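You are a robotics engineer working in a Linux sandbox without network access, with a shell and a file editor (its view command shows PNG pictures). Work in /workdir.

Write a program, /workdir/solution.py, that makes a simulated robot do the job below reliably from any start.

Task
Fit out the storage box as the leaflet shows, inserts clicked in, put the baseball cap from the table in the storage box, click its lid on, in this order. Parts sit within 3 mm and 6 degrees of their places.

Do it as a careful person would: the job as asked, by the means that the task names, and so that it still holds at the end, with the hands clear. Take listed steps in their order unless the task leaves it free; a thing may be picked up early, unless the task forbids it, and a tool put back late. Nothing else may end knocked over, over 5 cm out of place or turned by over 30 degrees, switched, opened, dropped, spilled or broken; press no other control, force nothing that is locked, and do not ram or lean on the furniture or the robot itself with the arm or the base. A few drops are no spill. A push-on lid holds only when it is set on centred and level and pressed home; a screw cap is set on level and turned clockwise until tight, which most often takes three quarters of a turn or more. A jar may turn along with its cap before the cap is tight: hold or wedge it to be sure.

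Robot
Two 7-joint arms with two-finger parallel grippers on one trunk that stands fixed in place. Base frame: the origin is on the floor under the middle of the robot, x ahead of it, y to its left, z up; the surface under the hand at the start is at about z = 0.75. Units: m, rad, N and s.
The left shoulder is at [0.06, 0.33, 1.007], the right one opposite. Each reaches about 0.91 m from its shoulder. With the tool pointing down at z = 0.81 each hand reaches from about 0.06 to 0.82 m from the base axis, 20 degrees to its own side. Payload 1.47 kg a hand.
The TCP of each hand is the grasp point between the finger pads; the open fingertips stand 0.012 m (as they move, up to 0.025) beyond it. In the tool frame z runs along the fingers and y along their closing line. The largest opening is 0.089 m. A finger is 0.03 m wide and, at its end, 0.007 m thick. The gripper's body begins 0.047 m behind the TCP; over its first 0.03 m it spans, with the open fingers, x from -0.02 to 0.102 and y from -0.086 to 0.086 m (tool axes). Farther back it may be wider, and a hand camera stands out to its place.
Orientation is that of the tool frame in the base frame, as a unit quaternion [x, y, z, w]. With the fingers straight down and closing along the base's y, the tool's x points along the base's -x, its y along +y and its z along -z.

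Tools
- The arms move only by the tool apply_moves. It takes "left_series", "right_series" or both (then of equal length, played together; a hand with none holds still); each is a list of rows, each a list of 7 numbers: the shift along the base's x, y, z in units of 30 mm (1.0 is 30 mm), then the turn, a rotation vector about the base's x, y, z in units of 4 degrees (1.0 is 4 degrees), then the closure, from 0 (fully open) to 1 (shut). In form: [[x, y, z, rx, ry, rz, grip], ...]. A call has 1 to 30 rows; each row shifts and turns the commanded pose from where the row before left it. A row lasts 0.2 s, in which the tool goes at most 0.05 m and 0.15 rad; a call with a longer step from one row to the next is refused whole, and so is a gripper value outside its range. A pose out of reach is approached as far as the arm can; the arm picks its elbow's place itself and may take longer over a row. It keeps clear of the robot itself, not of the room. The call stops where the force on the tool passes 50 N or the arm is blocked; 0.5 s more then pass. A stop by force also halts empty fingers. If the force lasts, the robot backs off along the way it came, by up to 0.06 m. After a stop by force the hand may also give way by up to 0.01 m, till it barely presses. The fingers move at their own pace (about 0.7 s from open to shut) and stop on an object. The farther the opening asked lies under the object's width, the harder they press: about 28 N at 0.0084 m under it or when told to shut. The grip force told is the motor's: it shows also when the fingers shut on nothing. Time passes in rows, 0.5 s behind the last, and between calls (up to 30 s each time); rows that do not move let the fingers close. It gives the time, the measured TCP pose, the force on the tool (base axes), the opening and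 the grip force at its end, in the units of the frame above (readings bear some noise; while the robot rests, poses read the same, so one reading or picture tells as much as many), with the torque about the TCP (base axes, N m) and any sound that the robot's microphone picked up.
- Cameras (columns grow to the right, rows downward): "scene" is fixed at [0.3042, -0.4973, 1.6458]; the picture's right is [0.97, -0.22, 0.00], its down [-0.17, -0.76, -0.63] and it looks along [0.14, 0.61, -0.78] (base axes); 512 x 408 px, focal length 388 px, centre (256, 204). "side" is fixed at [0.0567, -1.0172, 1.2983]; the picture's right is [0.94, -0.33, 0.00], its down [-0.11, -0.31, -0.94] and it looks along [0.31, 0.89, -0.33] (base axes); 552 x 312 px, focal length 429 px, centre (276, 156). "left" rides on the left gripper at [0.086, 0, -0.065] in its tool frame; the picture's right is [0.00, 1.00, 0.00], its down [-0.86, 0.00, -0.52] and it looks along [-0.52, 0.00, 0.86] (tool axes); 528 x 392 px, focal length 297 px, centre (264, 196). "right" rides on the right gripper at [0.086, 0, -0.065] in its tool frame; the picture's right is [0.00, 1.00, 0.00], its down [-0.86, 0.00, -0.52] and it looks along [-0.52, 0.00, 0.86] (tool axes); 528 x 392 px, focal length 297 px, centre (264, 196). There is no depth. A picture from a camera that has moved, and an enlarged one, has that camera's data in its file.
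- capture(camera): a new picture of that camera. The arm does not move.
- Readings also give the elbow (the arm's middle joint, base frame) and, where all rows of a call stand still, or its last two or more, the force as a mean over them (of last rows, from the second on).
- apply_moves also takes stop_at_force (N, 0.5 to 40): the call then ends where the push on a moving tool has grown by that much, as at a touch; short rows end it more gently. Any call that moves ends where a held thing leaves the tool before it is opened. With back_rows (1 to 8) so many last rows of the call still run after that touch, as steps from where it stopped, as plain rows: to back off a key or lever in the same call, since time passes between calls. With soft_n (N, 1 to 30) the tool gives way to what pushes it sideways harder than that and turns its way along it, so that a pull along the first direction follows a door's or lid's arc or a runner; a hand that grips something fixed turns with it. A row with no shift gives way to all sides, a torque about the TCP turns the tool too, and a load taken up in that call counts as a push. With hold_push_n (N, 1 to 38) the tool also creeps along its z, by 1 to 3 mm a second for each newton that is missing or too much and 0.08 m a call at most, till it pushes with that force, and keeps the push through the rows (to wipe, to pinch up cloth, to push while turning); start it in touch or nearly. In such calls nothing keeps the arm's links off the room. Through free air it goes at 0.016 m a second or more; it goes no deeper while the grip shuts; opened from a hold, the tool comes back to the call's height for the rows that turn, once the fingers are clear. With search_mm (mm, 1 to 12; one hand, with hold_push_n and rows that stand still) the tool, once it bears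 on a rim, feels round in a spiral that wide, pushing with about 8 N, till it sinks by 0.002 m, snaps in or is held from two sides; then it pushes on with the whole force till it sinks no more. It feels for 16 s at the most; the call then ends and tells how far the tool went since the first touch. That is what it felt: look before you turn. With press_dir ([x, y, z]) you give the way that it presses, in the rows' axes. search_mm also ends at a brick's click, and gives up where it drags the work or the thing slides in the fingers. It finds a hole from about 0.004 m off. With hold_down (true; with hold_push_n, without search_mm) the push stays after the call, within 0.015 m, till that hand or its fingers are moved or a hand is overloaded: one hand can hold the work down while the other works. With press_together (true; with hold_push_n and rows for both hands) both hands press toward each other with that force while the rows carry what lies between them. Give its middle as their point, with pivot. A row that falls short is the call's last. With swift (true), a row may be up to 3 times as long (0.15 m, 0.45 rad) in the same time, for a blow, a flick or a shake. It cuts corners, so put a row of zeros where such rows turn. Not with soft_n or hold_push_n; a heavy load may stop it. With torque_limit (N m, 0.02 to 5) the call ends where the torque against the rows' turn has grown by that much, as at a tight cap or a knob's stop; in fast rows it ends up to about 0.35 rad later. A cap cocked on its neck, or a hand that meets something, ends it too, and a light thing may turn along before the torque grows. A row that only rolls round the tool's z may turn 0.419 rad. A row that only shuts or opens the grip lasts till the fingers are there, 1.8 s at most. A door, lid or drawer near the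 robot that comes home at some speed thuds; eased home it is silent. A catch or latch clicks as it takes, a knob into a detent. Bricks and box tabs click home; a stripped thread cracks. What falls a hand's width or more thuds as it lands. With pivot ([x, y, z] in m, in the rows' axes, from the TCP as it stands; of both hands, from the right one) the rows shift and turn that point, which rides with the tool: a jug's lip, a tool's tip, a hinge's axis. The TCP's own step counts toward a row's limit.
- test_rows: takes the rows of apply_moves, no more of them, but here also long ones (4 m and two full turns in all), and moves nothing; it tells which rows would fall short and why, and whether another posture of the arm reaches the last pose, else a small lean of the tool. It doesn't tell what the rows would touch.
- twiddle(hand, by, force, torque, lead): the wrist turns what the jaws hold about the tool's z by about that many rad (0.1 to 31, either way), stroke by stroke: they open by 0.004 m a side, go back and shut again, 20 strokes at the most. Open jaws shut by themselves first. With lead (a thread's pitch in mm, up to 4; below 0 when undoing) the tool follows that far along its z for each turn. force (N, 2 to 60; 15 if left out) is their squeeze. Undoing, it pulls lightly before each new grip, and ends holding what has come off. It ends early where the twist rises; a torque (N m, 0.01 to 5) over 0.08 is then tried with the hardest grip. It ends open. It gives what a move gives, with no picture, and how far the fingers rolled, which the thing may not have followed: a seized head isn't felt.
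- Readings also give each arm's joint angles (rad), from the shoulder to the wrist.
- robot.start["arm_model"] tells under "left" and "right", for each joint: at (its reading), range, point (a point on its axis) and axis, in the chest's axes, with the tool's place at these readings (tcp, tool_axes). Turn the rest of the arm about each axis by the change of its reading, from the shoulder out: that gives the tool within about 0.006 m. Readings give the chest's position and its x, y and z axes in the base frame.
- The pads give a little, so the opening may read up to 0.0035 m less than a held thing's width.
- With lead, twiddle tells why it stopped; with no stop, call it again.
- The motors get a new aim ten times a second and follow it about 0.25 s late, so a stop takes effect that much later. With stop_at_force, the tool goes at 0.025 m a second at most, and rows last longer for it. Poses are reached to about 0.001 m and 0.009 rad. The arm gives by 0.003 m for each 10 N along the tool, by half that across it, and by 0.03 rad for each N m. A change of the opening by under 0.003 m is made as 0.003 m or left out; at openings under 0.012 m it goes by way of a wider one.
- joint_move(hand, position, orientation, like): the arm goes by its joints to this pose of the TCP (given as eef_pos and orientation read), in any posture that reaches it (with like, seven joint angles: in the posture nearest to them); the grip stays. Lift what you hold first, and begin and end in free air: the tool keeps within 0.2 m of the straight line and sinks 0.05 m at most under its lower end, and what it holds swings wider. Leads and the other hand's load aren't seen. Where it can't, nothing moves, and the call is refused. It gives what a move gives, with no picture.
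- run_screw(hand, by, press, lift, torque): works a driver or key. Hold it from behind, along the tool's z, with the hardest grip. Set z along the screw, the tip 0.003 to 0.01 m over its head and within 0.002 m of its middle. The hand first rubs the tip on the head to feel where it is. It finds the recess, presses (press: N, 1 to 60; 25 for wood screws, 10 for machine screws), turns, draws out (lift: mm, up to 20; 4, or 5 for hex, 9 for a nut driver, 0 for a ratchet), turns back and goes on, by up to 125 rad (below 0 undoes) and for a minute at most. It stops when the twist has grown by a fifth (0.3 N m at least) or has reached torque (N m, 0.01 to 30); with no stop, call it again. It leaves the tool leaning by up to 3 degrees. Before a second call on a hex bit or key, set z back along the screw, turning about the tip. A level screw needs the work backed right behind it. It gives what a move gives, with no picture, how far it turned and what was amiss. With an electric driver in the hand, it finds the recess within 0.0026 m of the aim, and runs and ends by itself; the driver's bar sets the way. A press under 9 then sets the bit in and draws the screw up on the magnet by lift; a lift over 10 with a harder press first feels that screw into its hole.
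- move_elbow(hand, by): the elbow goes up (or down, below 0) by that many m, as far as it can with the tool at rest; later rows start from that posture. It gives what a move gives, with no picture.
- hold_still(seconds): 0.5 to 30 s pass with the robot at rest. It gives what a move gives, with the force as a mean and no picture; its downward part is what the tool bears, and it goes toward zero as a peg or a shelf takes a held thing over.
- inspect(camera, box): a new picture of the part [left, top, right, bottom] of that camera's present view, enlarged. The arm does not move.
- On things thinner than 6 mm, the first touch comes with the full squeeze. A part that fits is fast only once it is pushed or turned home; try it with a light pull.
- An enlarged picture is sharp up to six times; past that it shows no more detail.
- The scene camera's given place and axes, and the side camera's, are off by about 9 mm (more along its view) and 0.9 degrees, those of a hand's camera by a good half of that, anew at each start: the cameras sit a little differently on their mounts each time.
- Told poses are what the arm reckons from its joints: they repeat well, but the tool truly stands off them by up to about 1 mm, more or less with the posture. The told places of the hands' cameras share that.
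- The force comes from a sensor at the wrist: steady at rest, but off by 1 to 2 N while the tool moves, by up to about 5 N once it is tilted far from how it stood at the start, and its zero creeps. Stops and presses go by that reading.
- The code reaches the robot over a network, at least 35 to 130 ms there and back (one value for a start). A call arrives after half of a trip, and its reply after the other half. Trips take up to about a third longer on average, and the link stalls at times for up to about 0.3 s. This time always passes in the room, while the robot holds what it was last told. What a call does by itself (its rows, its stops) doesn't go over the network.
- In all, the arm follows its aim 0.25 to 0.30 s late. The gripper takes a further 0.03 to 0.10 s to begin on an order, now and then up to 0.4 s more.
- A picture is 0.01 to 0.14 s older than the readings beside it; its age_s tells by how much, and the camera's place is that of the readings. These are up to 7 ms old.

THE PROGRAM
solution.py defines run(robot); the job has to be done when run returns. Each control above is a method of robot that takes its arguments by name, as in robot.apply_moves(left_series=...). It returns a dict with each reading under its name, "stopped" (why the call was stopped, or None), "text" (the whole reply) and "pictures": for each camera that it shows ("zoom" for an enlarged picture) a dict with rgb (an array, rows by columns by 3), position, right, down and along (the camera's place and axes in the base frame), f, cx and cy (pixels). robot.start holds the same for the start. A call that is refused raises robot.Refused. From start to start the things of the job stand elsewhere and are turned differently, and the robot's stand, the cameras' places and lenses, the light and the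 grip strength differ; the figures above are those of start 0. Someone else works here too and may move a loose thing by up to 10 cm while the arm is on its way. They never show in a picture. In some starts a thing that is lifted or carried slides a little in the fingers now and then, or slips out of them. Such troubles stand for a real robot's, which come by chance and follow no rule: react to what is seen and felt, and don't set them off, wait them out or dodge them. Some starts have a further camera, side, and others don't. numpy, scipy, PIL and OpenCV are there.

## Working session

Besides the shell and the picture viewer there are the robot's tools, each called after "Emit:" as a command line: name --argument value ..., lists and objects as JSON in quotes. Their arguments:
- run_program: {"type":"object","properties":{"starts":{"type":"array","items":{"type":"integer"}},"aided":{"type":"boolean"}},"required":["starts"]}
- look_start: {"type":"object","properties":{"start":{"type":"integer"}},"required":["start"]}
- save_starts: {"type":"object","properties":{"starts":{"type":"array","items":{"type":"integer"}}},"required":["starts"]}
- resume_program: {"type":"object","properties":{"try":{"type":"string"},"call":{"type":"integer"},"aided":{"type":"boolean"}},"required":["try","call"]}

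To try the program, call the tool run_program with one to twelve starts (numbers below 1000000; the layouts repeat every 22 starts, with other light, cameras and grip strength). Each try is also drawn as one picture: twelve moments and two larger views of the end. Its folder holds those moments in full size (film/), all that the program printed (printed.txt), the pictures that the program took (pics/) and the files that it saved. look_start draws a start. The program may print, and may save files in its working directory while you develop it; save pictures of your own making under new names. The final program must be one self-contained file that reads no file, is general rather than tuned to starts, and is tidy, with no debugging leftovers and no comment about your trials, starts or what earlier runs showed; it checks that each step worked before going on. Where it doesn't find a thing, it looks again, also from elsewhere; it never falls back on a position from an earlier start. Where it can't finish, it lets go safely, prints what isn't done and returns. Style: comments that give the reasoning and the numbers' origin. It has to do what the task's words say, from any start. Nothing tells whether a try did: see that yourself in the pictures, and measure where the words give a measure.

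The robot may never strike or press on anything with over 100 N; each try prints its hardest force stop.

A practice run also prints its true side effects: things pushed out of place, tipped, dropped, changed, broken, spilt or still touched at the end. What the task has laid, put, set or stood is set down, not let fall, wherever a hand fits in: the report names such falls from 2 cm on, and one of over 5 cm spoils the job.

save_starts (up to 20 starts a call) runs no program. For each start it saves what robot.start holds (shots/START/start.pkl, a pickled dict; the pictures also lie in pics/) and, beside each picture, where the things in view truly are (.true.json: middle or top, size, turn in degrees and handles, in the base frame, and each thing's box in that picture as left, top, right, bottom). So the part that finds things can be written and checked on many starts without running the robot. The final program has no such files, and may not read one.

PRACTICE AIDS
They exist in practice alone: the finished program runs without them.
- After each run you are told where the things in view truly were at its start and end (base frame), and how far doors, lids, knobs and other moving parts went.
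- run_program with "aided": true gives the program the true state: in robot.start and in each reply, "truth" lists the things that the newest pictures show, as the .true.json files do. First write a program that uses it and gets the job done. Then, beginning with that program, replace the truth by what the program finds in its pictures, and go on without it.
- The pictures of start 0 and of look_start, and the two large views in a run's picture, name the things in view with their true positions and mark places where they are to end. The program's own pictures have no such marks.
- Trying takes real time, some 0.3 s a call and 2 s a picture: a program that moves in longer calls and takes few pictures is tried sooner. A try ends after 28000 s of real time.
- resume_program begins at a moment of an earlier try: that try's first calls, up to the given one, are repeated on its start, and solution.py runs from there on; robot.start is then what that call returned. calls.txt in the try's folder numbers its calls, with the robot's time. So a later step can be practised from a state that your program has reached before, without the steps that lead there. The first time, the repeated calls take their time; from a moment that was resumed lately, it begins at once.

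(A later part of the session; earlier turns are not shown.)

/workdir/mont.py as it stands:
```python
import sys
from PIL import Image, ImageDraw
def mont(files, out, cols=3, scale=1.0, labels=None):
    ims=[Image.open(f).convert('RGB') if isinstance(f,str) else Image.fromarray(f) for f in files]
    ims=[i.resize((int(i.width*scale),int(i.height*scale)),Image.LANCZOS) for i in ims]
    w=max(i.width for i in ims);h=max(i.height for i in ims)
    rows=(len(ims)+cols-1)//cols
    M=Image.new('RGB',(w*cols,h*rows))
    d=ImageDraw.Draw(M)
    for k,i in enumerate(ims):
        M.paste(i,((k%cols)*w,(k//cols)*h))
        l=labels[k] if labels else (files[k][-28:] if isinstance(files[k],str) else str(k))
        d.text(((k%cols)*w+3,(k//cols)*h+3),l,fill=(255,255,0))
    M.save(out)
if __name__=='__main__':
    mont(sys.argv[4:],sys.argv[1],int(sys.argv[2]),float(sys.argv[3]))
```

```bash
cd /workdir; cat src/a_base.py
```

```text
import cv2
import numpy as np
from scipy.ndimage import gaussian_filter1d, map_coordinates
from scipy.optimize import least_squares
from scipy.spatial.transform import Rotation

MM = 0.001
UP = np.array([0.0, 0.0, 1.0])
TABLE = 0.75                  # height of the table top, from the task


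class Trouble(Exception):
    """A step did not work out; the message says what was seen or felt."""


# ---------------------------------------------------------------- geometry

def unit(v):
    v = np.asarray(v, float)
    return v / np.linalg.norm(v, axis=-1, keepdims=True)


def heading(degrees):
    """Level unit vector, counted from the base's x towards its y."""
    return np.array([np.cos(np.radians(degrees)), np.sin(np.radians(degrees)), 0.0])


def bearing(v):
    return np.degrees(np.arctan2(v[1], v[0]))


def wrap(degrees, period=360):
    return (degrees + period / 2) % period - period / 2


def turn(axis, degrees):
    return Rotation.from_rotvec(np.radians(degrees) * unit(axis)).as_matrix()


def angle_between(a, b):
    return np.degrees(np.arccos(np.clip(unit(a) @ unit(b), -1, 1)))


def axes_from(z, x):
    """Rotation whose z is given and whose x lies as near to the given x as it can."""
    z = unit(z)
    x = unit(x - z * (z @ x))
    return np.c_[x, np.cross(z, x), z]


class Pose:
    """A rigid frame; calling it takes points from that frame into the outer one."""

    def __init__(self, R=None, t=(0, 0, 0)):
        self.R = np.eye(3) if R is None else np.asarray(R, float)
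        self.t = np.array(t, float)

    @staticmethod
    def level(x, y, z, yaw=0.0):
        return Pose(turn(UP, yaw), (x, y, z))

    def __call__(self, points):
        return np.asarray(points, float) @ self.R.T + self.t

    def __mul__(self, other):
        return Pose(self.R @ other.R, self(other.t))

    def inverse(self):
        return Pose(self.R.T, -self.t @ self.R)

    def shifted(self, by):
        return Pose(self.R, self.t + by)

    def nudged(self, step):
        """Shifted by step[:3] and turned by the rotation vector step[3:], both in its own axes."""
        return self * Pose(Rotation.from_rotvec(step[3:]).as_matrix(), step[:3])

    @property
    def yaw(self):
        return bearing(self.R[:, 0])

    @property
    def tilt(self):
        return angle_between(self.R[:, 2], UP)


def circle(radius, z, centre=(0, 0), count=32):
    """Points of a level circle and their outward normals."""
    normals = np.array([heading(a) for a in np.arange(count) * 360 / count])
    return normals * radius + [*centre, z], normals


def rounded_rectangle(half_x, half_y, radius, z, step=0.006):
    """Points of a level rounded rectangle and their outward normals, in order round it."""
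    points, normals = [], []
    corners = np.array([[1, 1, 0], [-1, 1, 0], [-1, -1, 0], [1, -1, 0]]) * [half_x - radius, half_y - radius, 0]
    for k, corner in enumerate(corners):
        count = max(2, int(radius * np.pi / 2 / step))
        for a in 90 * (k + (np.arange(count) + 0.5) / count):
            points.append(corner + radius * heading(a))
            normals.append(heading(a))
        side = corners[(k + 1) % 4] - corner
        count = int(np.linalg.norm(side) / step)
        for share in (np.arange(count) + 0.5) / count:
            points.append(corner + share * side + radius * heading(90 * (k + 1)))
            normals.append(heading(90 * (k + 1)))
    return np.array(points) + z * UP, np.array(normals)


# ---------------------------------------------------------------- the gripper's shape

OPEN_GAP = 0.0888


def tip_depth(gap):
    """How far the fingertips stand beyond the TCP. Each finger swings on a 55 mm link,
    which gives the 12 mm (open) to 25 mm of the robot's description."""
    return np.sqrt(0.055 ** 2 - (gap / 2 - 0.0089) ** 2) - 0.030


def finger_blocks(gap):
    """Boxes (low corner, high corner) in the tool frame round the pads and what backs them."""
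    y, tip = gap / 2, tip_depth(gap)
    one = np.array([[[-0.015, y, tip - 0.040], [0.016, y + 0.007, tip - 0.004]],
                    [[-0.012, y, tip - 0.004], [0.012, y + 0.007, tip]],
                    [[-0.008, y, tip - 0.062], [0.008, y + 0.0145, tip - 0.015]],
                    [[-0.014, y, tip - 0.068], [0.014, y + 0.022, tip - 0.042]]])
    return np.r_[one, np.sort(one * [1, -1, 1], axis=1)]


def block_corners(blocks):
    pick = np.array([[i, j, k] for i in (0, 1) for j in (0, 1) for k in (0, 1)])
    return blocks[:, pick, [0, 1, 2]]


# ---------------------------------------------------------------- pictures

# The hand camera in the tool frame, from the robot's description.
MOUNT = Pose(axes_from([-0.5173, 0, 0.8558], np.array([0.0, 1, 0])), (0.0864, 0, -0.065))


class Eye:
    """What is known of one hand camera: how it really sits and how it renders the table's colour."""

    def __init__(self):
        self.mount = MOUNT
        self.white = np.zeros(2)


class View:
    """One picture, with the camera's place and the channels that edges are looked for in."""

    def __init__(self, picture, eye, tcp=(0, 0, 0), gap=OPEN_GAP):
        # The camera is placed from the TCP's reading, so that what it sees is in the terms the arm moves in.
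        u, _, v = np.linalg.svd(np.c_[picture["right"], picture["down"], picture["along"]])
        self.tool = Pose(u @ v @ MOUNT.R.T, tcp)
        self.camera = self.tool * eye.mount
        self.focal = picture["f"]
        self.centre = np.array([picture["cx"], picture["cy"]]) - 0.5
        self.rgb = picture["rgb"].astype(np.float32)
        self.grey = self.rgb.mean(axis=2)
        # Log ratios to green hardly change with shade; the table's own are taken as white.
        # The 4 counts keep the grain of dark pixels from passing for colour.
        log = np.log(cv2.GaussianBlur(self.rgb, (0, 0), 0.6) + 4)
        self.red = log[..., 0] - log[..., 1] - np.float32(eye.white[0])
        self.blue = log[..., 2] - log[..., 1] - np.float32(eye.white[1])
        # For placing an edge a channel has to be linear. This one is nil on the wood, lit or shaded.
        self.warmth = self.rgb[..., 0] - np.float32(np.exp(eye.white[0] + 0.1)) * self.rgb[..., 1]
        hidden = np.zeros(self.grey.shape, np.uint8)
        for corners in block_corners(finger_blocks(gap)):
            outline = cv2.convexHull(np.round(self.project(self.tool(corners))).astype(np.int32))
            cv2.fillConvexPoly(hidden, outline, 1)
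        self.free = 1 - cv2.dilate(hidden, np.ones((5, 5), np.uint8)).astype(np.float32)

    def project(self, points):
        local = (points - self.camera.t) @ self.camera.R
        return self.focal * local[..., :2] / np.maximum(local[..., 2:], 0.005) + self.centre

    def ray(self, pixels):
        plane = (np.asarray(pixels, float) - self.centre) / self.focal
        return np.concatenate([plane, np.ones_like(plane[..., :1])], -1) @ self.camera.R.T

    def at_height(self, pixels, z):
        ray = self.ray(pixels)
        return self.camera.t + ray * (z - self.camera.t[2]) / ray[..., 2:]

    def pixel_size(self, point):
        return (point - self.camera.t) @ self.camera.R[:, 2] / self.focal

    @staticmethod
    def sample(channel, pixels):
        return map_coordinates(channel, [pixels[..., 1], pixels[..., 0]], order=1)

    def shows(self, points):
        """Which points lie in the picture and not behind a finger."""
        return self.sample(self.free, self.project(points)) > 0.99

    def colour_mask(self, red, blue):
        """Pixels whose two colour ratios lie in the given ranges."""
        inside = (red[0] < self.red) & (self.red < red[1]) & (blue[0] < self.blue) & (self.blue < blue[1])
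        return inside * self.free


class Map:
    """A view redrawn as seen from straight above, true to scale at one height. Rows run along y.
    All maps of a view cover the same ground."""

    def __init__(self, view, z, cell, reach=0.6):
        height, width = view.grey.shape
        rays = view.ray([[0, 0], [width, 0], [0, height], [width, height]])
        rays[:, 2] = np.minimum(rays[:, 2], -0.05)
        foot = view.camera.t[:2]
        spread = np.clip(rays[:, :2] * (TABLE - view.camera.t[2]) / rays[:, 2:], -reach, reach)
        self.origin, self.cell, self.z = foot + spread.min(axis=0), cell, z
        columns, rows = (np.ptp(spread, axis=0) / cell).astype(int)
        pixels = view.project(self.point(*np.meshgrid(np.arange(columns), np.arange(rows))))
        self.pixels = np.clip(pixels, -9, 9999).astype(np.float32)
        self.free = self.of(view.free) > 0.99

    def point(self, column, row):
        return np.stack([self.origin[0] + column * self.cell, self.origin[1] + row * self.cell,
                         np.full(np.shape(row), self.z)], -1)

    def of(self, channel):
        return cv2.remap(channel.astype(np.float32), self.pixels, None, cv2.INTER_LINEAR)

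    def disc_mean(self, image, outer, inner=0.0):
        """Mean of a map over a disc, or over the band between two radii, round each cell."""
        span = np.arange(-int(outer / self.cell), int(outer / self.cell) + 1) * self.cell
        radius = np.hypot(*np.meshgrid(span, span))
        kernel = ((radius <= outer) & (radius >= inner)).astype(np.float32)
        return cv2.filter2D(image.astype(np.float32), -1, kernel / kernel.sum(), borderType=cv2.BORDER_CONSTANT)

    def drawn(self, points, yaw, filled=False):
        """A kernel for filter2D that holds an outline (or all inside it), turned by yaw and summing to 1."""
        half = int(np.linalg.norm(points[:, :2], axis=1).max() / self.cell) + 2
        kernel = np.zeros((2 * half + 1, 2 * half + 1), np.uint8)
        corners = np.round(16 * ((points @ turn(UP, yaw).T)[:, :2] / self.cell + half)).astype(np.int32)
        if filled:
            cv2.fillPoly(kernel, [corners], 255, shift=4)
        else:
            cv2.polylines(kernel, [corners], True, 255, lineType=cv2.LINE_AA, shift=4)
        return kernel.astype(np.float32) / kernel.sum()

    def best_places(self, layers, yaws, most, filled=False):
        """Level poses at which outlines cover most of their maps, best first; layers are (map, outline) pairs."""
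        best, best_yaw = np.full(self.free.shape, -1.0), np.zeros(self.free.shape)
        for yaw in yaws:
            score = sum(cv2.filter2D(image, -1, self.drawn(points, yaw, filled), borderType=cv2.BORDER_CONSTANT)
                        for image, points in layers)
            best_yaw[score > best] = yaw
            best = np.maximum(best, score)
        return [Pose.level(*p, self.value(best_yaw, p)) for p in self.peaks(best, 1e-4, 0.015, most)]

    def value(self, image, point):
        """A map's value at a point; the nearest one, for a point off the map."""
        column, row = np.round((point[:2] - self.origin) / self.cell).astype(int)
        return image[np.clip(row, 0, image.shape[0] - 1), np.clip(column, 0, image.shape[1] - 1)]

    def peaks(self, score, least, apart, most=12):
        """Places of the highest scores over the least one, no nearer to each other than given."""
        score, found = np.array(score, np.float32), []
        while len(found) < most:
            _, best, _, cell = cv2.minMaxLoc(score)
            if best < least:
                break
            found.append(self.point(*cell))
            cv2.circle(score, cell, int(apart / self.cell), least - 1, -1)
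        return found


# ---------------------------------------------------------------- fitting outlines

def find_edges(channel, pixels, normals, reach, kind):
    """Look along each normal for the strongest feature, to a fraction of a pixel.
    kind: 'fall' or 'rise' for a step going outward, 'bright' or 'dark' for a thin line.
    Gives the offsets and the features' strengths (0 where there is none in reach)."""
    steps = np.arange(-reach - 3, reach + 3.01, 0.25)
    line = pixels[:, None] + steps[:, None] * normals[:, None]
    along = normals[:, None, ::-1] * [-1, 1]
    profile = sum(View.sample(channel, line + k * along) for k in (-2, -1, 0, 1, 2)) / 5
    if kind in ("fall", "rise"):
        response = gaussian_filter1d(profile, 3.0, axis=1, order=1) * (4 if kind == "rise" else -4)
    else:
        response = gaussian_filter1d(profile, 3.6, axis=1, order=2, truncate=6) * (16 if kind == "dark" else -16)
    best = response[:, 12:-12].argmax(axis=1) + 12
    before, top, after = (response[np.arange(len(best)), best + k] for k in (-1, 0, 1))
    fraction = np.clip(0.5 * (before - after) / np.minimum(before - 2 * top + after, -1e-9), -1, 1)
    return steps[best] + 0.25 * fraction, top * (top >= before) * (top >= after)


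class Contour:
    """Model points with outward normals, and the feature that a picture has there."""

    def __init__(self, points, normals, channel, kind, least, tangents=None):
        self.points, self.normals, self.channel, self.kind, self.least = points, normals, channel, kind, least
        self.tangents = np.cross(UP, normals) if tangents is None else tangents

    def match(self, view, pose, reach):
        """Model points, pixels found for them, normals in the picture, and how many were in view."""
        pixels = view.project(pose(self.points))
        along = view.project(pose(self.points + 1e-4 * self.tangents)) - pixels
        outward = view.project(pose(self.points + 1e-4 * self.normals)) - pixels
        normals = unit(along[:, ::-1] * [1, -1] + 1e-12)
        normals *= np.where((normals * outward).sum(axis=1) < 0, -1, 1)[:, None]
        offsets, strengths = find_edges(self.channel, pixels, normals, reach, self.kind)
        found = pixels + offsets[:, None] * normals
        seen = np.all([view.sample(view.free, pixels + k * normals) > 0.99 for k in (-3, 3)], axis=0)
        good = seen & (strengths > self.least)
        good &= np.all([view.sample(view.free, found + k * normals) > 0.99 for k in (-2, 2)], axis=0)
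        return self.points[good], found[good], normals[good], seen.sum()


def silhouette(view, pose, vertices, channel, least, count=48):
    """The outline of a convex solid in this view, as a contour where the channel falls outward."""
    pixels = view.project(pose(vertices))
    order = cv2.convexHull(pixels.astype(np.float32), returnPoints=False)[:, 0]
    loop = vertices[np.r_[order, order[0]]]
    run = np.r_[0, np.cumsum(np.linalg.norm(np.diff(pixels[np.r_[order, order[0]]], axis=0), axis=1))]
    marks = (np.arange(count) + 0.5) * run[-1] / count
    points = np.stack([np.interp(marks, run, loop[:, k]) for k in range(3)], axis=1)
    tangents = unit(np.diff(loop, axis=0)[np.searchsorted(run, marks) - 1])
    return Contour(points, unit(points - vertices.mean(axis=0)), channel, "fall", least, tangents)


def fit_pose(views, guess, contours, leeway, reaches):
    """Move a guessed pose till the model's contours lie on the pictures' edges.
    contours(view, pose) gives the model; leeway tells how far the guess may be off along and about
    its own axes (m, degrees; 0 holds that one); reaches are the search widths in pixels, coarse to fine.
    Gives the pose, the share of visible points that agree within a pixel, and their number."""
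    leeway = np.array(leeway, float) * np.repeat([1, np.pi / 180], 3)
    loose = leeway > 0
    spread = np.zeros(loose.sum())

    def posed(x):
        step = np.zeros(6)
        step[loose] = x * leeway[loose]
        return guess.nudged(step)

    def misses(x):
        pose = posed(x)
        return np.concatenate([((view.project(pose(points)) - found) * normals).sum(axis=1)
                               for view, points, found, normals, _ in matches])

    for reach in reaches:
        pose = posed(spread)
        matches = [(view, *contour.match(view, pose, reach)) for view in views for contour in contours(view, pose)]
        # Reweighted Gauss-Newton steps: stray edges count less and less, and the guess holds what is not seen.
        scale = max(0.4, reach / 4)
        for _ in range(6):
            miss = misses(spread)
            slope = np.stack([(misses(spread + 1e-3 * e) - miss) / 1e-3 for e in np.eye(len(spread))], axis=1)
            weighted = slope.T / (1 + (miss / scale) ** 2) / scale ** 2
            spread -= np.linalg.solve(weighted @ slope + np.eye(len(spread)), weighted @ miss + spread)
    agreeing = int((np.abs(misses(spread)) < 1).sum())
    return posed(spread), agreeing / max(1, sum(match[-1] for match in matches)), agreeing


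# Straight stretches of an open finger's outline as the hand camera sees it: both ends (mm, tool frame)
# and the number of points taken on each. They were measured against a camera of known place.
FINGER_OUTLINE = [((15.62, 51.39, 6), (15.62, 51.40, -4), 12), ((14.66, 47, 10.99), (14.66, 49.5, 10.99), 5),
                  ((10, 44.53, 11.21), (-11, 44.53, 11.21), 18), ((-14.48, 44.26, 7), (-14.48, 44.29, -22), 24),
                  ((7.54, 58.38, -4), (7.54, 58.40, -24), 18)]


def calibrate(eye, pictures):
    """Find how the camera really sits from the open fingers, which stand at a known place in every
    picture: black against the mean of the changing backgrounds. Tells whether that worked."""
    points = np.concatenate([np.linspace(a, b, n) for a, b, n in FINGER_OUTLINE]) * MM
    tangents = np.concatenate([np.tile(unit(np.subtract(b, a)), (n, 1)) for a, b, n in FINGER_OUTLINE])
    normals = unit(points - [0.008, 0.047, -0.005])
    points, tangents, normals = (np.r_[v, v * [1, -1, 1]] for v in (points, tangents, normals))
    view = View(dict(pictures[0], rgb=np.mean([p["rgb"] for p in pictures], axis=0)), Eye())
    view.free[:] = 1
    view.camera = Pose()
    # First a grid over the mount's shift, scored by the step in brightness across the outline.
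    soft = np.log(cv2.GaussianBlur(view.grey, (0, 0), 1.5) + 10)
    grid = np.stack(np.meshgrid(np.arange(-14, 15), np.arange(-14, 15), np.arange(-20, 21, 2)), -1).reshape(-1, 3) * MM
    tool = MOUNT.inverse()
    along = view.project(tool(points + 1e-4 * tangents)) - view.project(tool(points))
    across = unit(along[:, ::-1] * [1, -1])
    across *= np.sign((across * (view.project(tool(points + 1e-4 * normals)) - view.project(tool(points)))).sum(1))[:, None]
    pixels = view.project(tool(points[::3]) + grid[:, None])
    inner, outer = (view.sample(soft, pixels + k * across[::3]) for k in (-3, 3))
    best = grid[(np.clip(outer - inner, -1, 1) * (inner > 0)).sum(axis=1).argmax()]
    outline = Contour(points, normals, view.grey, "rise", 4, tangents)
    tool, share, _ = fit_pose([view], tool.shifted(best), lambda *_: [outline], [0.005] * 3 + [1] * 3, (5, 3, 2, 2))
    eye.mount = tool.inverse()
    return share > 0.6


def balance(eye, picture):
    """Take the table's colour as white. It is the commonest nearly grey colour in a view from above."""
    eye.white = np.zeros(2)
    view = View(picture, eye)
    colours = np.stack([cv2.blur(c, (5, 5))[(view.free > 0) & (view.grey > 45)] for c in (view.red, view.blue)], 1)
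    white = np.array([0.03, 0.07])         # the lilac table under neutral light
    for radius in (0.15, 0.08, 0.05):
        near = colours[np.linalg.norm(colours - white, axis=1) < radius]
        white = np.median(near, axis=0) if len(near) else white
    eye.white = white
```

```bash
cd /workdir; cat src/b_find.py
```

```text
# ---------------------------------------------------------------- the things (sizes as measured in pictures)

BOARD = 0.008                 # thickness of the wooden board that the parts are laid out on

# The crown support, from the middle of its underside; its y points to the end with the ribs.
PLATE = 0.002
SUPPORT_SIZE = (0.0879, 0.154, 0.0365)              # half width, half length, corner radius
SOCKETS = [(0, -0.036), (0, 0.050)]
SOCKET_TOP = 0.0114
RING_PEGS = [(0, 0.008), (0, 0.092)]
REST_SEAT = (0, -0.098)                             # midway between its two pegs
RIB_X, RIB_SPAN, RIB_TOP = 0.045, (-0.008, 0.110), 0.042
SUPPORT_OUTLINE = rounded_rectangle(*SUPPORT_SIZE, PLATE)
SOCKET_MOUTHS = [np.concatenate(v) for v in zip(*(circle(0.01046, SOCKET_TOP, c, 24) for c in SOCKETS))]

# The box and the lid are clear. What shows of them are thin lines, where the plastic bends.
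BOX_FLOOR, BOX_RIM = 0.003, 0.100
BOX_LINES = [(rounded_rectangle(0.0766, 0.1427, 0.0217, 0.0012), "bright"),
             (rounded_rectangle(0.1072, 0.1744, 0.0456, 0.0965), "bright")]
LID_SIZE, LID_TOP = (0.1165, 0.1835, 0.055), 0.015
LID_LINES = [(rounded_rectangle(0.0804, 0.1481, 0.0206, 0.0121), "bright"),
             (rounded_rectangle(0.1150, 0.1802, 0.0536, 0.0054), "dark")]

# Colours, as ranges of the log ratios red/green and blue/green less the table's.
BLUE = ((-0.9, -0.14), (0.07, 0.7))
CEDAR = ((0.36, 0.8), (-0.58, -0.15))
ORANGE = ((0.42, 1.1), (-1.6, -0.62))


def support_contours(view, pose, sockets=True):
    points, normals = SUPPORT_OUTLINE
    # Where the plate's edge faces the camera, its lower rim is the outline.
    facing = ((pose.inverse()(view.camera.t) - points) * normals).sum(axis=1) > 0
    blueness = (view.rgb[..., 2] - view.rgb[..., 0]) / (view.rgb.sum(axis=2) + 30)
    contours = [Contour(points - np.outer(facing, PLATE * UP), normals, blueness, "fall", 0.012)]
    if sockets:
        contours.append(Contour(*SOCKET_MOUTHS, view.grey, "rise", 1.5))
    return contours


def find_support(view):
    """The support's pose, or None. Part of it may be hidden, by the cap or a finger."""
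    chart = Map(view, TABLE + BOARD, 0.004)
    blue = chart.of(view.colour_mask(*BLUE))
    if blue.sum() * chart.cell ** 2 < 0.015:                  # under a third of the plate
        return None
    bare = chart.free * (1 - blue)
    guesses = chart.best_places([(np.float32(blue - 0.3 * bare), SUPPORT_OUTLINE[0])], range(0, 180, 3), 1, filled=True)
    if not guesses:
        return None
    pose, share, count = fit_pose([view], guesses[0], lambda v, p: support_contours(v, p, False),
                                  [0.02, 0.02, 0.004, 1, 1, 5], (12, 6, 3, 2))
    # The outline is the same both ways round; the sockets' and ribs' edges tell the ends apart.
    log = np.log(cv2.GaussianBlur(view.grey, (0, 0), 0.8) + 10)
    steep = cv2.blur(np.hypot(cv2.Sobel(log, -1, 1, 0), cv2.Sobel(log, -1, 0, 1)), (3, 3))
    steep *= cv2.erode(view.colour_mask((-0.9, -0.05), (0, 0.7)), np.ones((5, 5), np.uint8))
    ribs = [[x, y, z] for x in (-RIB_X, RIB_X) for y in np.linspace(*RIB_SPAN, 12)[1:-1] for z in (PLATE, 0.035)]
    marks = np.r_[SOCKET_MOUTHS[0], ribs]
    pose = max(pose, pose * Pose.level(0, 0, 0, 180), key=lambda p: view.sample(steep, view.project(p(marks))).sum())
    return pose if share > 0.4 and count > 40 else None


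def line_contours(lines):
    def contours(view, _):
        return [Contour(*line, np.log(view.grey + 10), kind, 0.008) for line, kind in lines]
    return contours


def find_clear(view, lines, z, yaws=range(0, 180, 2)):
    """The pose of the box or the lid, lying level with its underside at z, by its lines; or None."""
    log = np.log(view.grey + 10)
    fine, coarse = cv2.GaussianBlur(log, (0, 0), 0.9), cv2.GaussianBlur(log, (0, 0), 2.5)
    # The lines have some 3 % of contrast. Brighter ones count no more, and the edges of solid things not at all.
    step = np.hypot(cv2.Sobel(coarse, -1, 1, 0), cv2.Sobel(coarse, -1, 0, 1)) / 8 > 0.02
    ridges = np.clip(fine - coarse, -0.012, 0.012) * view.free * (1 - cv2.dilate(step.astype(np.uint8), np.ones((5, 5))))
    layers = []
    for (points, _), kind in lines:
        chart = Map(view, z + points[0, 2], 0.002)
        layers.append((chart.of(ridges if kind == "bright" else -ridges), points))
    fits = [fit_pose([view], Pose.level(*guess.t[:2], z, guess.yaw), line_contours(lines),
                     [0.004, 0.004, 0.002, 0, 0, 1.5], (3, 2, 2)) for guess in chart.best_places(layers, yaws, 8)]
    # Grain alone makes a third of the points agree, the other clear thing or one of two lines up to a half.
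    fits = [fit for fit in fits if fit[1] > 0.62 and fit[2] > 140]
    if not fits:
        return None
    pose = max(fits, key=lambda fit: fit[1])[0]
    # Both are the same either way round: their y is taken as the end that points away from the robot.
    return Pose.level(*pose.t[:2], z, wrap(pose.yaw + 90, 180) - 90)


def lathe(profile, count=36):
    """The corners of a round solid from its (radius, height) pairs."""
    return np.concatenate([circle(r, z, count=count)[0] for r, z in profile])


class Part:
    """A loose insert: its kind, its pose (about its middle, z along its holes or axis) and how well that fitted."""

    def __init__(self, kind, pose, share=0.0):
        self.kind, self.pose, self.share = kind, pose, share

    @classmethod
    def fitted(cls, kind, views, guesses, leeway, reaches=(6, 3, 2, 2)):
        fits = [fit_pose(views, guess, kind.contours, leeway, reaches) for guess in guesses]
        pose, share, _ = max(fits, key=lambda fit: fit[1])
        return cls(kind, pose, share)


class Ring:
    name, width, height = "cedar ring", 0.037, 0.016
    corners = lathe([(0.0189, -0.008), (0.0189, 0.008)])
    hole = circle(0.0055, 0.008, count=20)

    @classmethod
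    def contours(cls, view, pose):
        return [silhouette(view, pose, cls.corners, view.warmth, 1.5), Contour(*cls.hole, view.grey, "rise", 2)]

    @staticmethod
    def guesses(view, z):
        chart = Map(view, z + 0.012, 0.0015)
        cedar = chart.of(view.colour_mask(*CEDAR))
        # The band between hole and edge is cedar all round, which no capsule's fringe or brush handle is.
        score = chart.disc_mean(cedar, 0.016, 0.007) - 0.7 * chart.disc_mean(cedar, 0.030, 0.023)
        return [[Pose.level(*p[:2], z + 0.008)] for p in chart.peaks(score, 0.55, 0.028)]


class Capsule:
    name, width, height = "drying capsule", 0.020, 0.030
    corners = lathe([(0.0084, -0.015), (0.00995, -0.013), (0.00995, 0.013), (0.0084, 0.015)], 24)

    @classmethod
    def contours(cls, view, pose):
        return [silhouette(view, pose, cls.corners, view.warmth, 2.5)]

    @staticmethod
    def guesses(view, z):
        chart = Map(view, z + 0.012, 0.001)
        orange = chart.of(view.colour_mask(*ORANGE))
        score = chart.disc_mean(orange, 0.013) - 1.5 * chart.disc_mean(orange, 0.032, 0.024)
        found = []
        for peak in chart.peaks(score, 0.3, 0.022):
            points = chart.point(*np.nonzero(orange > 0.5)[::-1])[:, :2]
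            points = points[np.linalg.norm(points - peak[:2], axis=1) < 0.021]
            middle = points.mean(axis=0)
            longest = np.linalg.eigh(np.cov(points.T))[1][:, 1]
            lying = [Pose(axes_from(heading(bearing(longest) + a), UP), (*middle, z + 0.010)) for a in (0, -40, 40)]
            found.append(lying + [Pose.level(*middle, z + 0.015)])
        return found


class Rest:
    name, width, height = "brim rest", 0.032, 0.020
    corners = np.array([[s * x, y, z] for s in (-1, 1) for y in (-0.016, 0.016)
                        for x, z in ((0.055, -0.010), (0.055, -0.003), (0.046, 0.003), (0.038, 0.007), (0.029, 0.010))])
    holes = [np.concatenate(v) for v in zip(*(circle(0.0045, 0.010, (x, 0), 16) for x in (-0.022, 0.022)))]

    @classmethod
    def contours(cls, view, pose):
        return [Contour(*cls.holes, view.grey, "rise", 3)]

    @staticmethod
    def guesses(view, z):
        chart = Map(view, z + 0.020, 0.001)
        log = chart.of(np.log(view.grey + 10))
        pale = chart.of(view.colour_mask((-0.12, 0.06), (-0.2, -0.03)))
        # Two dark holes 44 mm apart, each with the pale grey top all round it.
        depth = chart.disc_mean(log, 0.011, 0.007) - chart.disc_mean(log, 0.003)
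        holes = chart.peaks(depth * (chart.disc_mean(pale, 0.011, 0.007) > 0.7), 0.25, 0.012, 30)
        pairs = [(a, b) for k, a in enumerate(holes) for b in holes[:k] if abs(np.linalg.norm(a - b) - 0.044) < 0.005]
        even = np.sqrt(np.maximum(chart.disc_mean(log ** 2, 0.011) - chart.disc_mean(log, 0.011) ** 2, 0))
        return [[Pose.level(*(a + b)[:2] / 2, z + 0.010, bearing(a - b))] for a, b in pairs
                if chart.value(even, (a + b) / 2) < 0.08]


def find_parts(kind, view, z=TABLE + BOARD / 2):
    """All parts of a kind that the view shows lying on a surface at about that height."""
    parts = [Part.fitted(kind, [view], guesses, [0.004, 0.004, 0.004, 6, 6, 6], (4, 2, 2)) for guesses in kind.guesses(view, z)]
    return [part for part in parts if part.share > 0.5]
```

```bash
cd /workdir; cat src/c_arm.py; cat dev.py; cat build.py; cat off.py
```

```text
# ---------------------------------------------------------------- the arms

TRAVEL = TABLE + 0.16         # TCP height at which the fingers and a held part clear the box's rim by 3 cm
SQUEEZE = 0.010               # asking this much under a thing's width gives the full grip


def hand(facing, lean=0.0):
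    """Tool axes with the fingers down and the camera's side towards `facing`; `lean` swings the fingers
    that way, which lifts the camera. At a lean of 31 degrees the camera looks straight down."""
    return turn(UP, facing) @ turn([0, -1, 0], lean) @ np.diag([1.0, -1, -1])


def facing_of(R):
    return bearing(R[:, 1]) + 90


def looking_at(point, distance, facing, slant=0.0):
    """Tool pose whose camera sees the point from that far, slanting outward from straight down."""
    R = hand(facing, 31.15 + slant)
    return Pose(R, point - R @ MOUNT((0, 0, distance)))


class Chain:
    """An arm's joints, for telling beforehand what it can reach."""

    def __init__(self, start, side):
        model, chest = start["arm_model"][side], np.array(start["chest position"])
        self.at, self.limits = np.array(model["at"]), np.array(model["range"])
        self.points, self.axes = np.array(model["point"]) + chest, unit(model["axis"])
        self.tool = Pose(np.array(model["tool_axes"]).T, np.array(model["tcp"]) + chest)
        self.shoulder = self.points[0]

    def forward(self, angles):
        """The tool's pose, and a point on each joint's axis and its direction."""
        frame, points, axes = Pose(), [], []
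        for point, axis, R in zip(self.points, self.axes, Rotation.from_rotvec(self.axes * (angles - self.at)[:, None]).as_matrix()):
            points.append(frame(point))
            axes.append(frame.R @ axis)
            frame = frame * Pose(R, point - R @ point)
        return frame * self.tool, np.array(points), np.array(axes)

    def solve(self, target, seed=None):
        """Joint angles for a pose, 0.1 rad inside the limits, or None. Unless seeded otherwise the arm
        points at the target with its elbow up."""
        if seed is None:
            wrist = target((0, 0, -0.2))
            azimuth = bearing(wrist - self.shoulder)
            roll = np.radians(wrap(facing_of(target.R) - azimuth))
            seed = [np.radians(azimuth) * np.sign(self.axes[0, 2]), 0.2, 0, 1.3, 0, 1.1, roll * np.sign(self.axes[6] @ -self.tool.R[:, 2])]
        angles = np.array(seed, float)
        for _ in range(40):
            pose, points, axes = self.forward(angles)
            # An error of 1 rad is weighed as 0.3 m.
            error = np.r_[target.t - pose.t, 0.3 * Rotation.from_matrix(target.R @ pose.R.T).as_rotvec()]
            if np.linalg.norm(error) < 0.001:
                return angles
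            J = np.r_[np.cross(axes, pose.t - points).T, 0.3 * axes.T]
            step = J.T @ np.linalg.solve(J @ J.T + 3e-4 * np.eye(6), error)
            angles = np.clip(angles + step * min(1, 0.4 / np.abs(step).max()), *(self.limits + [0.1, -0.1]).T)
        return None


class Arm:
    """One arm with its gripper and camera."""

    def __init__(self, robot, side, readings):
        self.robot, self.side, self.readings = robot, side, readings
        self.chain, self.eye = Chain(robot.start, side), Eye()
        self.closure = 1 - min(1.0, self.gap / 0.0885)
        self.clicked = False

    # ----- readings

    def read(self, name):
        return np.array(self.readings[f"{self.side}_{name}"])

    @property
    def pose(self):
        return Pose(Rotation.from_quat(self.read("orientation")).as_matrix(), self.read("eef_pos"))

    @property
    def gap(self):
        return float(self.read("finger_gap"))

    @property
    def force(self):
        return self.read("ft_force")

    @property
    def stopped(self):
        return self.readings["stopped"]

    def note(self, reply):
        self.readings.update(reply)
        self.clicked |= "click" in reply["text"]

    def picture(self):
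        return self.robot.capture(camera=self.side)["pictures"][self.side]

    def look(self):
        return View(self.picture(), self.eye, self.pose.t, self.gap)

    # ----- reach

    def azimuth(self, point):
        return bearing(point - self.chain.shoulder)

    def reaches(self, target):
        """Whether the pose can be reached with 15 mm to spare, and well inside the wrist's range of roll."""
        if abs(wrap(facing_of(target.R) - self.azimuth(target((0, 0, -0.2))))) > 155:
            return False
        return self.chain.solve(target.shifted(0.015 * heading(self.azimuth(target.t)))) is not None

    # ----- moves

    def play(self, steps, settle=0, **options):
        """Send steps (shift in m, rotation vector in rad), one a row, and then rows at rest."""
        rows = [[*(np.array(step[:3]) / 0.03), *(np.degrees(step[3:]) / 4), self.closure]
                for step in list(steps) + [np.zeros(6)] * settle]
        for first in range(0, len(rows), 30):
            self.note(self.robot.apply_moves(**{f"{self.side}_series": rows[first:first + 30]}, **options))
            if self.stopped:
                return

    def shift(self, by, pace=0.01, settle=0, **options):
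        """Shift in a straight line, `pace` metres a row."""
        count = max(1, int(np.ceil(np.linalg.norm(by) / pace)))
        self.play([np.r_[np.divide(by, count), 0, 0, 0]] * count, settle, **options)

    def error_to(self, target):
        here = self.pose
        return np.r_[target.t - here.t, Rotation.from_matrix(target.R @ here.R.T).as_rotvec()]

    def line_to(self, target, pace):
        """Steps along a straight line. The hand turns about the vertical the way round that keeps its roll in range."""
        here = self.pose
        swing = 0.0
        if max(abs(here.R[2, 1]), abs(target.R[2, 1])) < 0.7:
            rolls = [wrap(facing_of(p.R) - self.azimuth(p((0, 0, -0.2)))) + self.azimuth(p((0, 0, -0.2))) for p in (here, target)]
            swing = rolls[1] - rolls[0]
        rest = Rotation.from_matrix(turn(UP, -swing) @ target.R @ here.R.T).as_rotvec()
        count = int(max(1, np.ceil(np.linalg.norm(target.t - here.t) / pace),
                        np.ceil((np.radians(abs(swing)) + np.linalg.norm(rest)) / min(0.13, 5 * pace))))
        turns = [Rotation.from_rotvec(np.radians(swing) * UP * s) * Rotation.from_rotvec(rest * s) for s in np.linspace(0, 1, count + 1)]
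        return [np.r_[(target.t - here.t) / count, (b * a.inv()).as_rotvec()] for a, b in zip(turns, turns[1:])]

    def move(self, target, pace=0.03, within=0.003, guard=None):
        """Go straight to a pose through free air, and correct what the readings show to be left over.
        With a guard (N), meeting something ends the move."""
        options = {"stop_at_force": guard} if guard else {}
        for _ in range(4):
            self.play(self.line_to(target, pace), settle=1, **options)
            error = self.error_to(target)
            left = np.linalg.norm(error * [1, 1, 1, 0.1, 0.1, 0.1])
            if left < within or self.stopped and (guard or left > 0.02):
                break
        if left > max(2 * within, 0.002):
            raise Trouble(f"the {self.side} hand stopped {left / MM:.0f} mm short ({self.stopped or 'out of reach'})")

    def rise(self, height=TRAVEL):
        if self.pose.t[2] < height - 0.005:
            self.shift((height - self.pose.t[2]) * UP, pace=0.02)

    def travel(self, target, height=TRAVEL, within=0.003):
        """Go to a pose by way of a safe height."""
        if np.linalg.norm((target.t - self.pose.t)[:2]) > 0.04 or np.linalg.norm(self.error_to(target)[3:]) > 0.3:
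            self.rise(height)
            if target.t[2] < height - 0.005:
                self.move(Pose(target.R, (*target.t[:2], height)), within=0.01)
        self.move(target, within=within)

    def repose(self, target, seed=None):
        """Go to a pose by the joints, into the posture that Chain.solve finds."""
        angles = self.chain.solve(target, seed)
        if angles is None:
            raise Trouble(f"the {self.side} arm has no posture for a pose it needs")
        self.note(self.robot.joint_move(hand=self.side, position=list(target.t), like=list(angles),
                                        orientation=list(Rotation.from_matrix(target.R).as_quat())))
        self.move(target)

    def open_to(self, gap):
        self.closure = float(np.clip(1 - gap / OPEN_GAP, 0, 1))
        self.play([], settle=1)

    def touch(self, by, force=3.0, pace=0.0015):
        """Shift slowly till something is felt; tells whether it was."""
        self.shift(by, pace, stop_at_force=force)
        return bool(self.stopped)

import pickle
np.set_printoptions(precision=4,suppress=True,linewidth=170)
LOG=[];TRUTH={};TAG=['']
_pic=Arm.picture
def _picture(self,box=None):
    a=self.robot.capture(camera=self.side) if box is None else self.robot.inspect(camera=self.side,box=[int(b) for b in box])
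    c=dict(a['pictures'][self.side if box is None else 'zoom'])
    c.update(cam=self.side,tag=TAG[0],read={'truth':a.get('truth') or []},last={k:v for k,v in self.readings.items() if k not in('pictures','text','arm_model','truth')},eye=(self.eye.mount.R,self.eye.mount.t,self.eye.white))
    LOG.append(c);return c
Arm.picture=_picture
_note=Arm.note
def _n(self,reply):
    _note(self,reply)
    o=[l for l in reply['text'].split('\n') if l and not l.startswith(('left_','right_','left j','right j','chest','time','stopped'))]
    if o: print('   >>',reply['time_s'],[x[:200] for x in o])
Arm.note=_n
def tag(t): TAG[0]=t
def zoom(arm,P,w):
    v=View(LOG[-1],arm.eye,arm.pose.t,arm.gap) if LOG[-1]['f']<400 else zoom.v
    zoom.v=v;u=v.project(np.array(P));h=w*392/528;u=np.clip(u,[w/2,h/2],[528-w/2,392-h/2])
    return _picture(arm,[u[0]-w/2,u[1]-h/2,u[0]+w/2,u[1]+h/2])
def tru(name,near=None):
    for c in LOG[::-1]:
        T=[t for t in c['read']['truth'] if t['name']==name and 'centre' in t]
        if near is not None: T=[t for t in T if np.linalg.norm(np.array(t['centre'])[:2]-near[:2])<.04]
        if T: return T[0]
def show(name,near=None):
    t=tru(name,near);print('      truth',name,t and (t['centre'],t.get('yaw'),t.get('tilt'),t.get('top_z')))
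def say(a,t=''):
    print(t,'t',a.readings['time_s'],a.pose.t,'F',a.force.round(1),'M',a.read('moment').round(2),'gap',a.gap,a.read('grasp_force'),(a.stopped or '')[:120])
def save(): pickle.dump(dict(log=LOG),open('log.pkl','wb'))
def run(robot):
    try: experiment(robot)
    except Exception:
        import traceback;print(traceback.format_exc()[-700:])
    save()
def setup(robot,sides=('left','right')):
    rd=dict(robot.start,stopped=None);A={s:Arm(robot,s,rd) for s in('left','right')};V={}
    for s in sides[::-1]:
        a=A[s];P=np.array([.52,-.22,TABLE] if s=='right' else [.6,.3,TABLE])
        a.repose(looking_at(P,.42,0));tag('survey');ps=[a.picture()];ts=[a.pose.t]
        a.move(looking_at(P+[-.08,.08 if s=='right' else -.1,0],.46,0));ps.append(a.picture());ts.append(a.pose.t)
        print(s,'cal',calibrate(a.eye,ps));balance(a.eye,ps[0]);V[s]=[View(p,a.eye,t) for p,t in zip(ps,ts)]
    return A['left'],A['right'],V
def resume(robot):
    rd=dict(robot.start,stopped=None);A={s:Arm(robot,s,rd) for s in('left','right')}
    for s,(R,t,w) in EYES.items(): A[s].eye.mount=Pose(R,t);A[s].eye.white=np.array(w)
    return A['left'],A['right']
def dp(a,b):
    d=b.t-a.t;return '%s mm %s deg'%((d*1000).round(1),np.degrees(Rotation.from_matrix(b.R@a.R.T).as_rotvec()).round(1))
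import sys,glob,pickle
s=''.join(open(f).read() for f in sorted(glob.glob('/workdir/src/*.py')))
if len(sys.argv)>1:
    s+=open('/workdir/dev.py').read()+open(sys.argv[1]).read()
if len(sys.argv)>2:
    D=pickle.load(open(f'/workdir/runs/{sys.argv[2]}/log.pkl','rb'))['log']
    s+='\nEYES=%r\n'%{c['cam']:[x.tolist() for x in c['eye']] for c in D}
open('/workdir/solution.py','w').write(s)
compile(s,'solution.py','exec')
import pickle,glob,time
for f in sorted(glob.glob('/workdir/src/[ab]_*.py')): exec(compile(open(f).read(),f,'exec'))
from mont import mont
np.set_printoptions(precision=2,suppress=True,linewidth=170)
S=(0,1,2,3,4,5,6,7,9,10,14)
_c={}
def load(s,run='011'):
    if (s,run) in _c: return _c[s,run]
    D=pickle.load(open(f'/workdir/runs/{run}_start{s}/log.pkl','rb'));E={}
    for h in('left','right'):
        e=E[h]=Eye();ps=[c for c in D['log'] if c['cam']==h and c['f']<400 and c['last'][h+'_finger_gap']>.088]
        if not ps: continue
        e.ok=calibrate(e,ps[:3]);balance(e,ps[0])
    for c in D['log']: c['v']=View(c,E[c['cam']],c['last'][c['cam']+'_eef_pos'],c['last'][c['cam']+'_finger_gap'])
    D['E']=E;_c[s,run]=D
    return D
def truth(c,name): return [t for t in c['read']['truth'] if t['name']==name and 'centre' in t]
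def draw(v,pts,k=2,col=(255,255,0),im=None):
    im=cv2.resize(v.rgb,None,fx=k,fy=k,interpolation=cv2.INTER_CUBIC).clip(0,255).astype('u1') if im is None else im
    for u in v.project(pts): cv2.circle(im,tuple(np.round((u+.5)*k-.5).astype(int).tolist()),1,col,-1)
    return im
def loadlog(run):
    D=pickle.load(open(f'/workdir/runs/{run}/log.pkl','rb'))['log']
    for c in D:
        last=[x for x in D if x['cam']==c['cam']][-1]['eye']
        e=Eye();e.mount=Pose(*last[:2]);e.white=last[2]
        c['v']=View(c,e,c['last'][c['cam']+'_eef_pos'],c['last'][c['cam']+'_finger_gap'])
    return D
```

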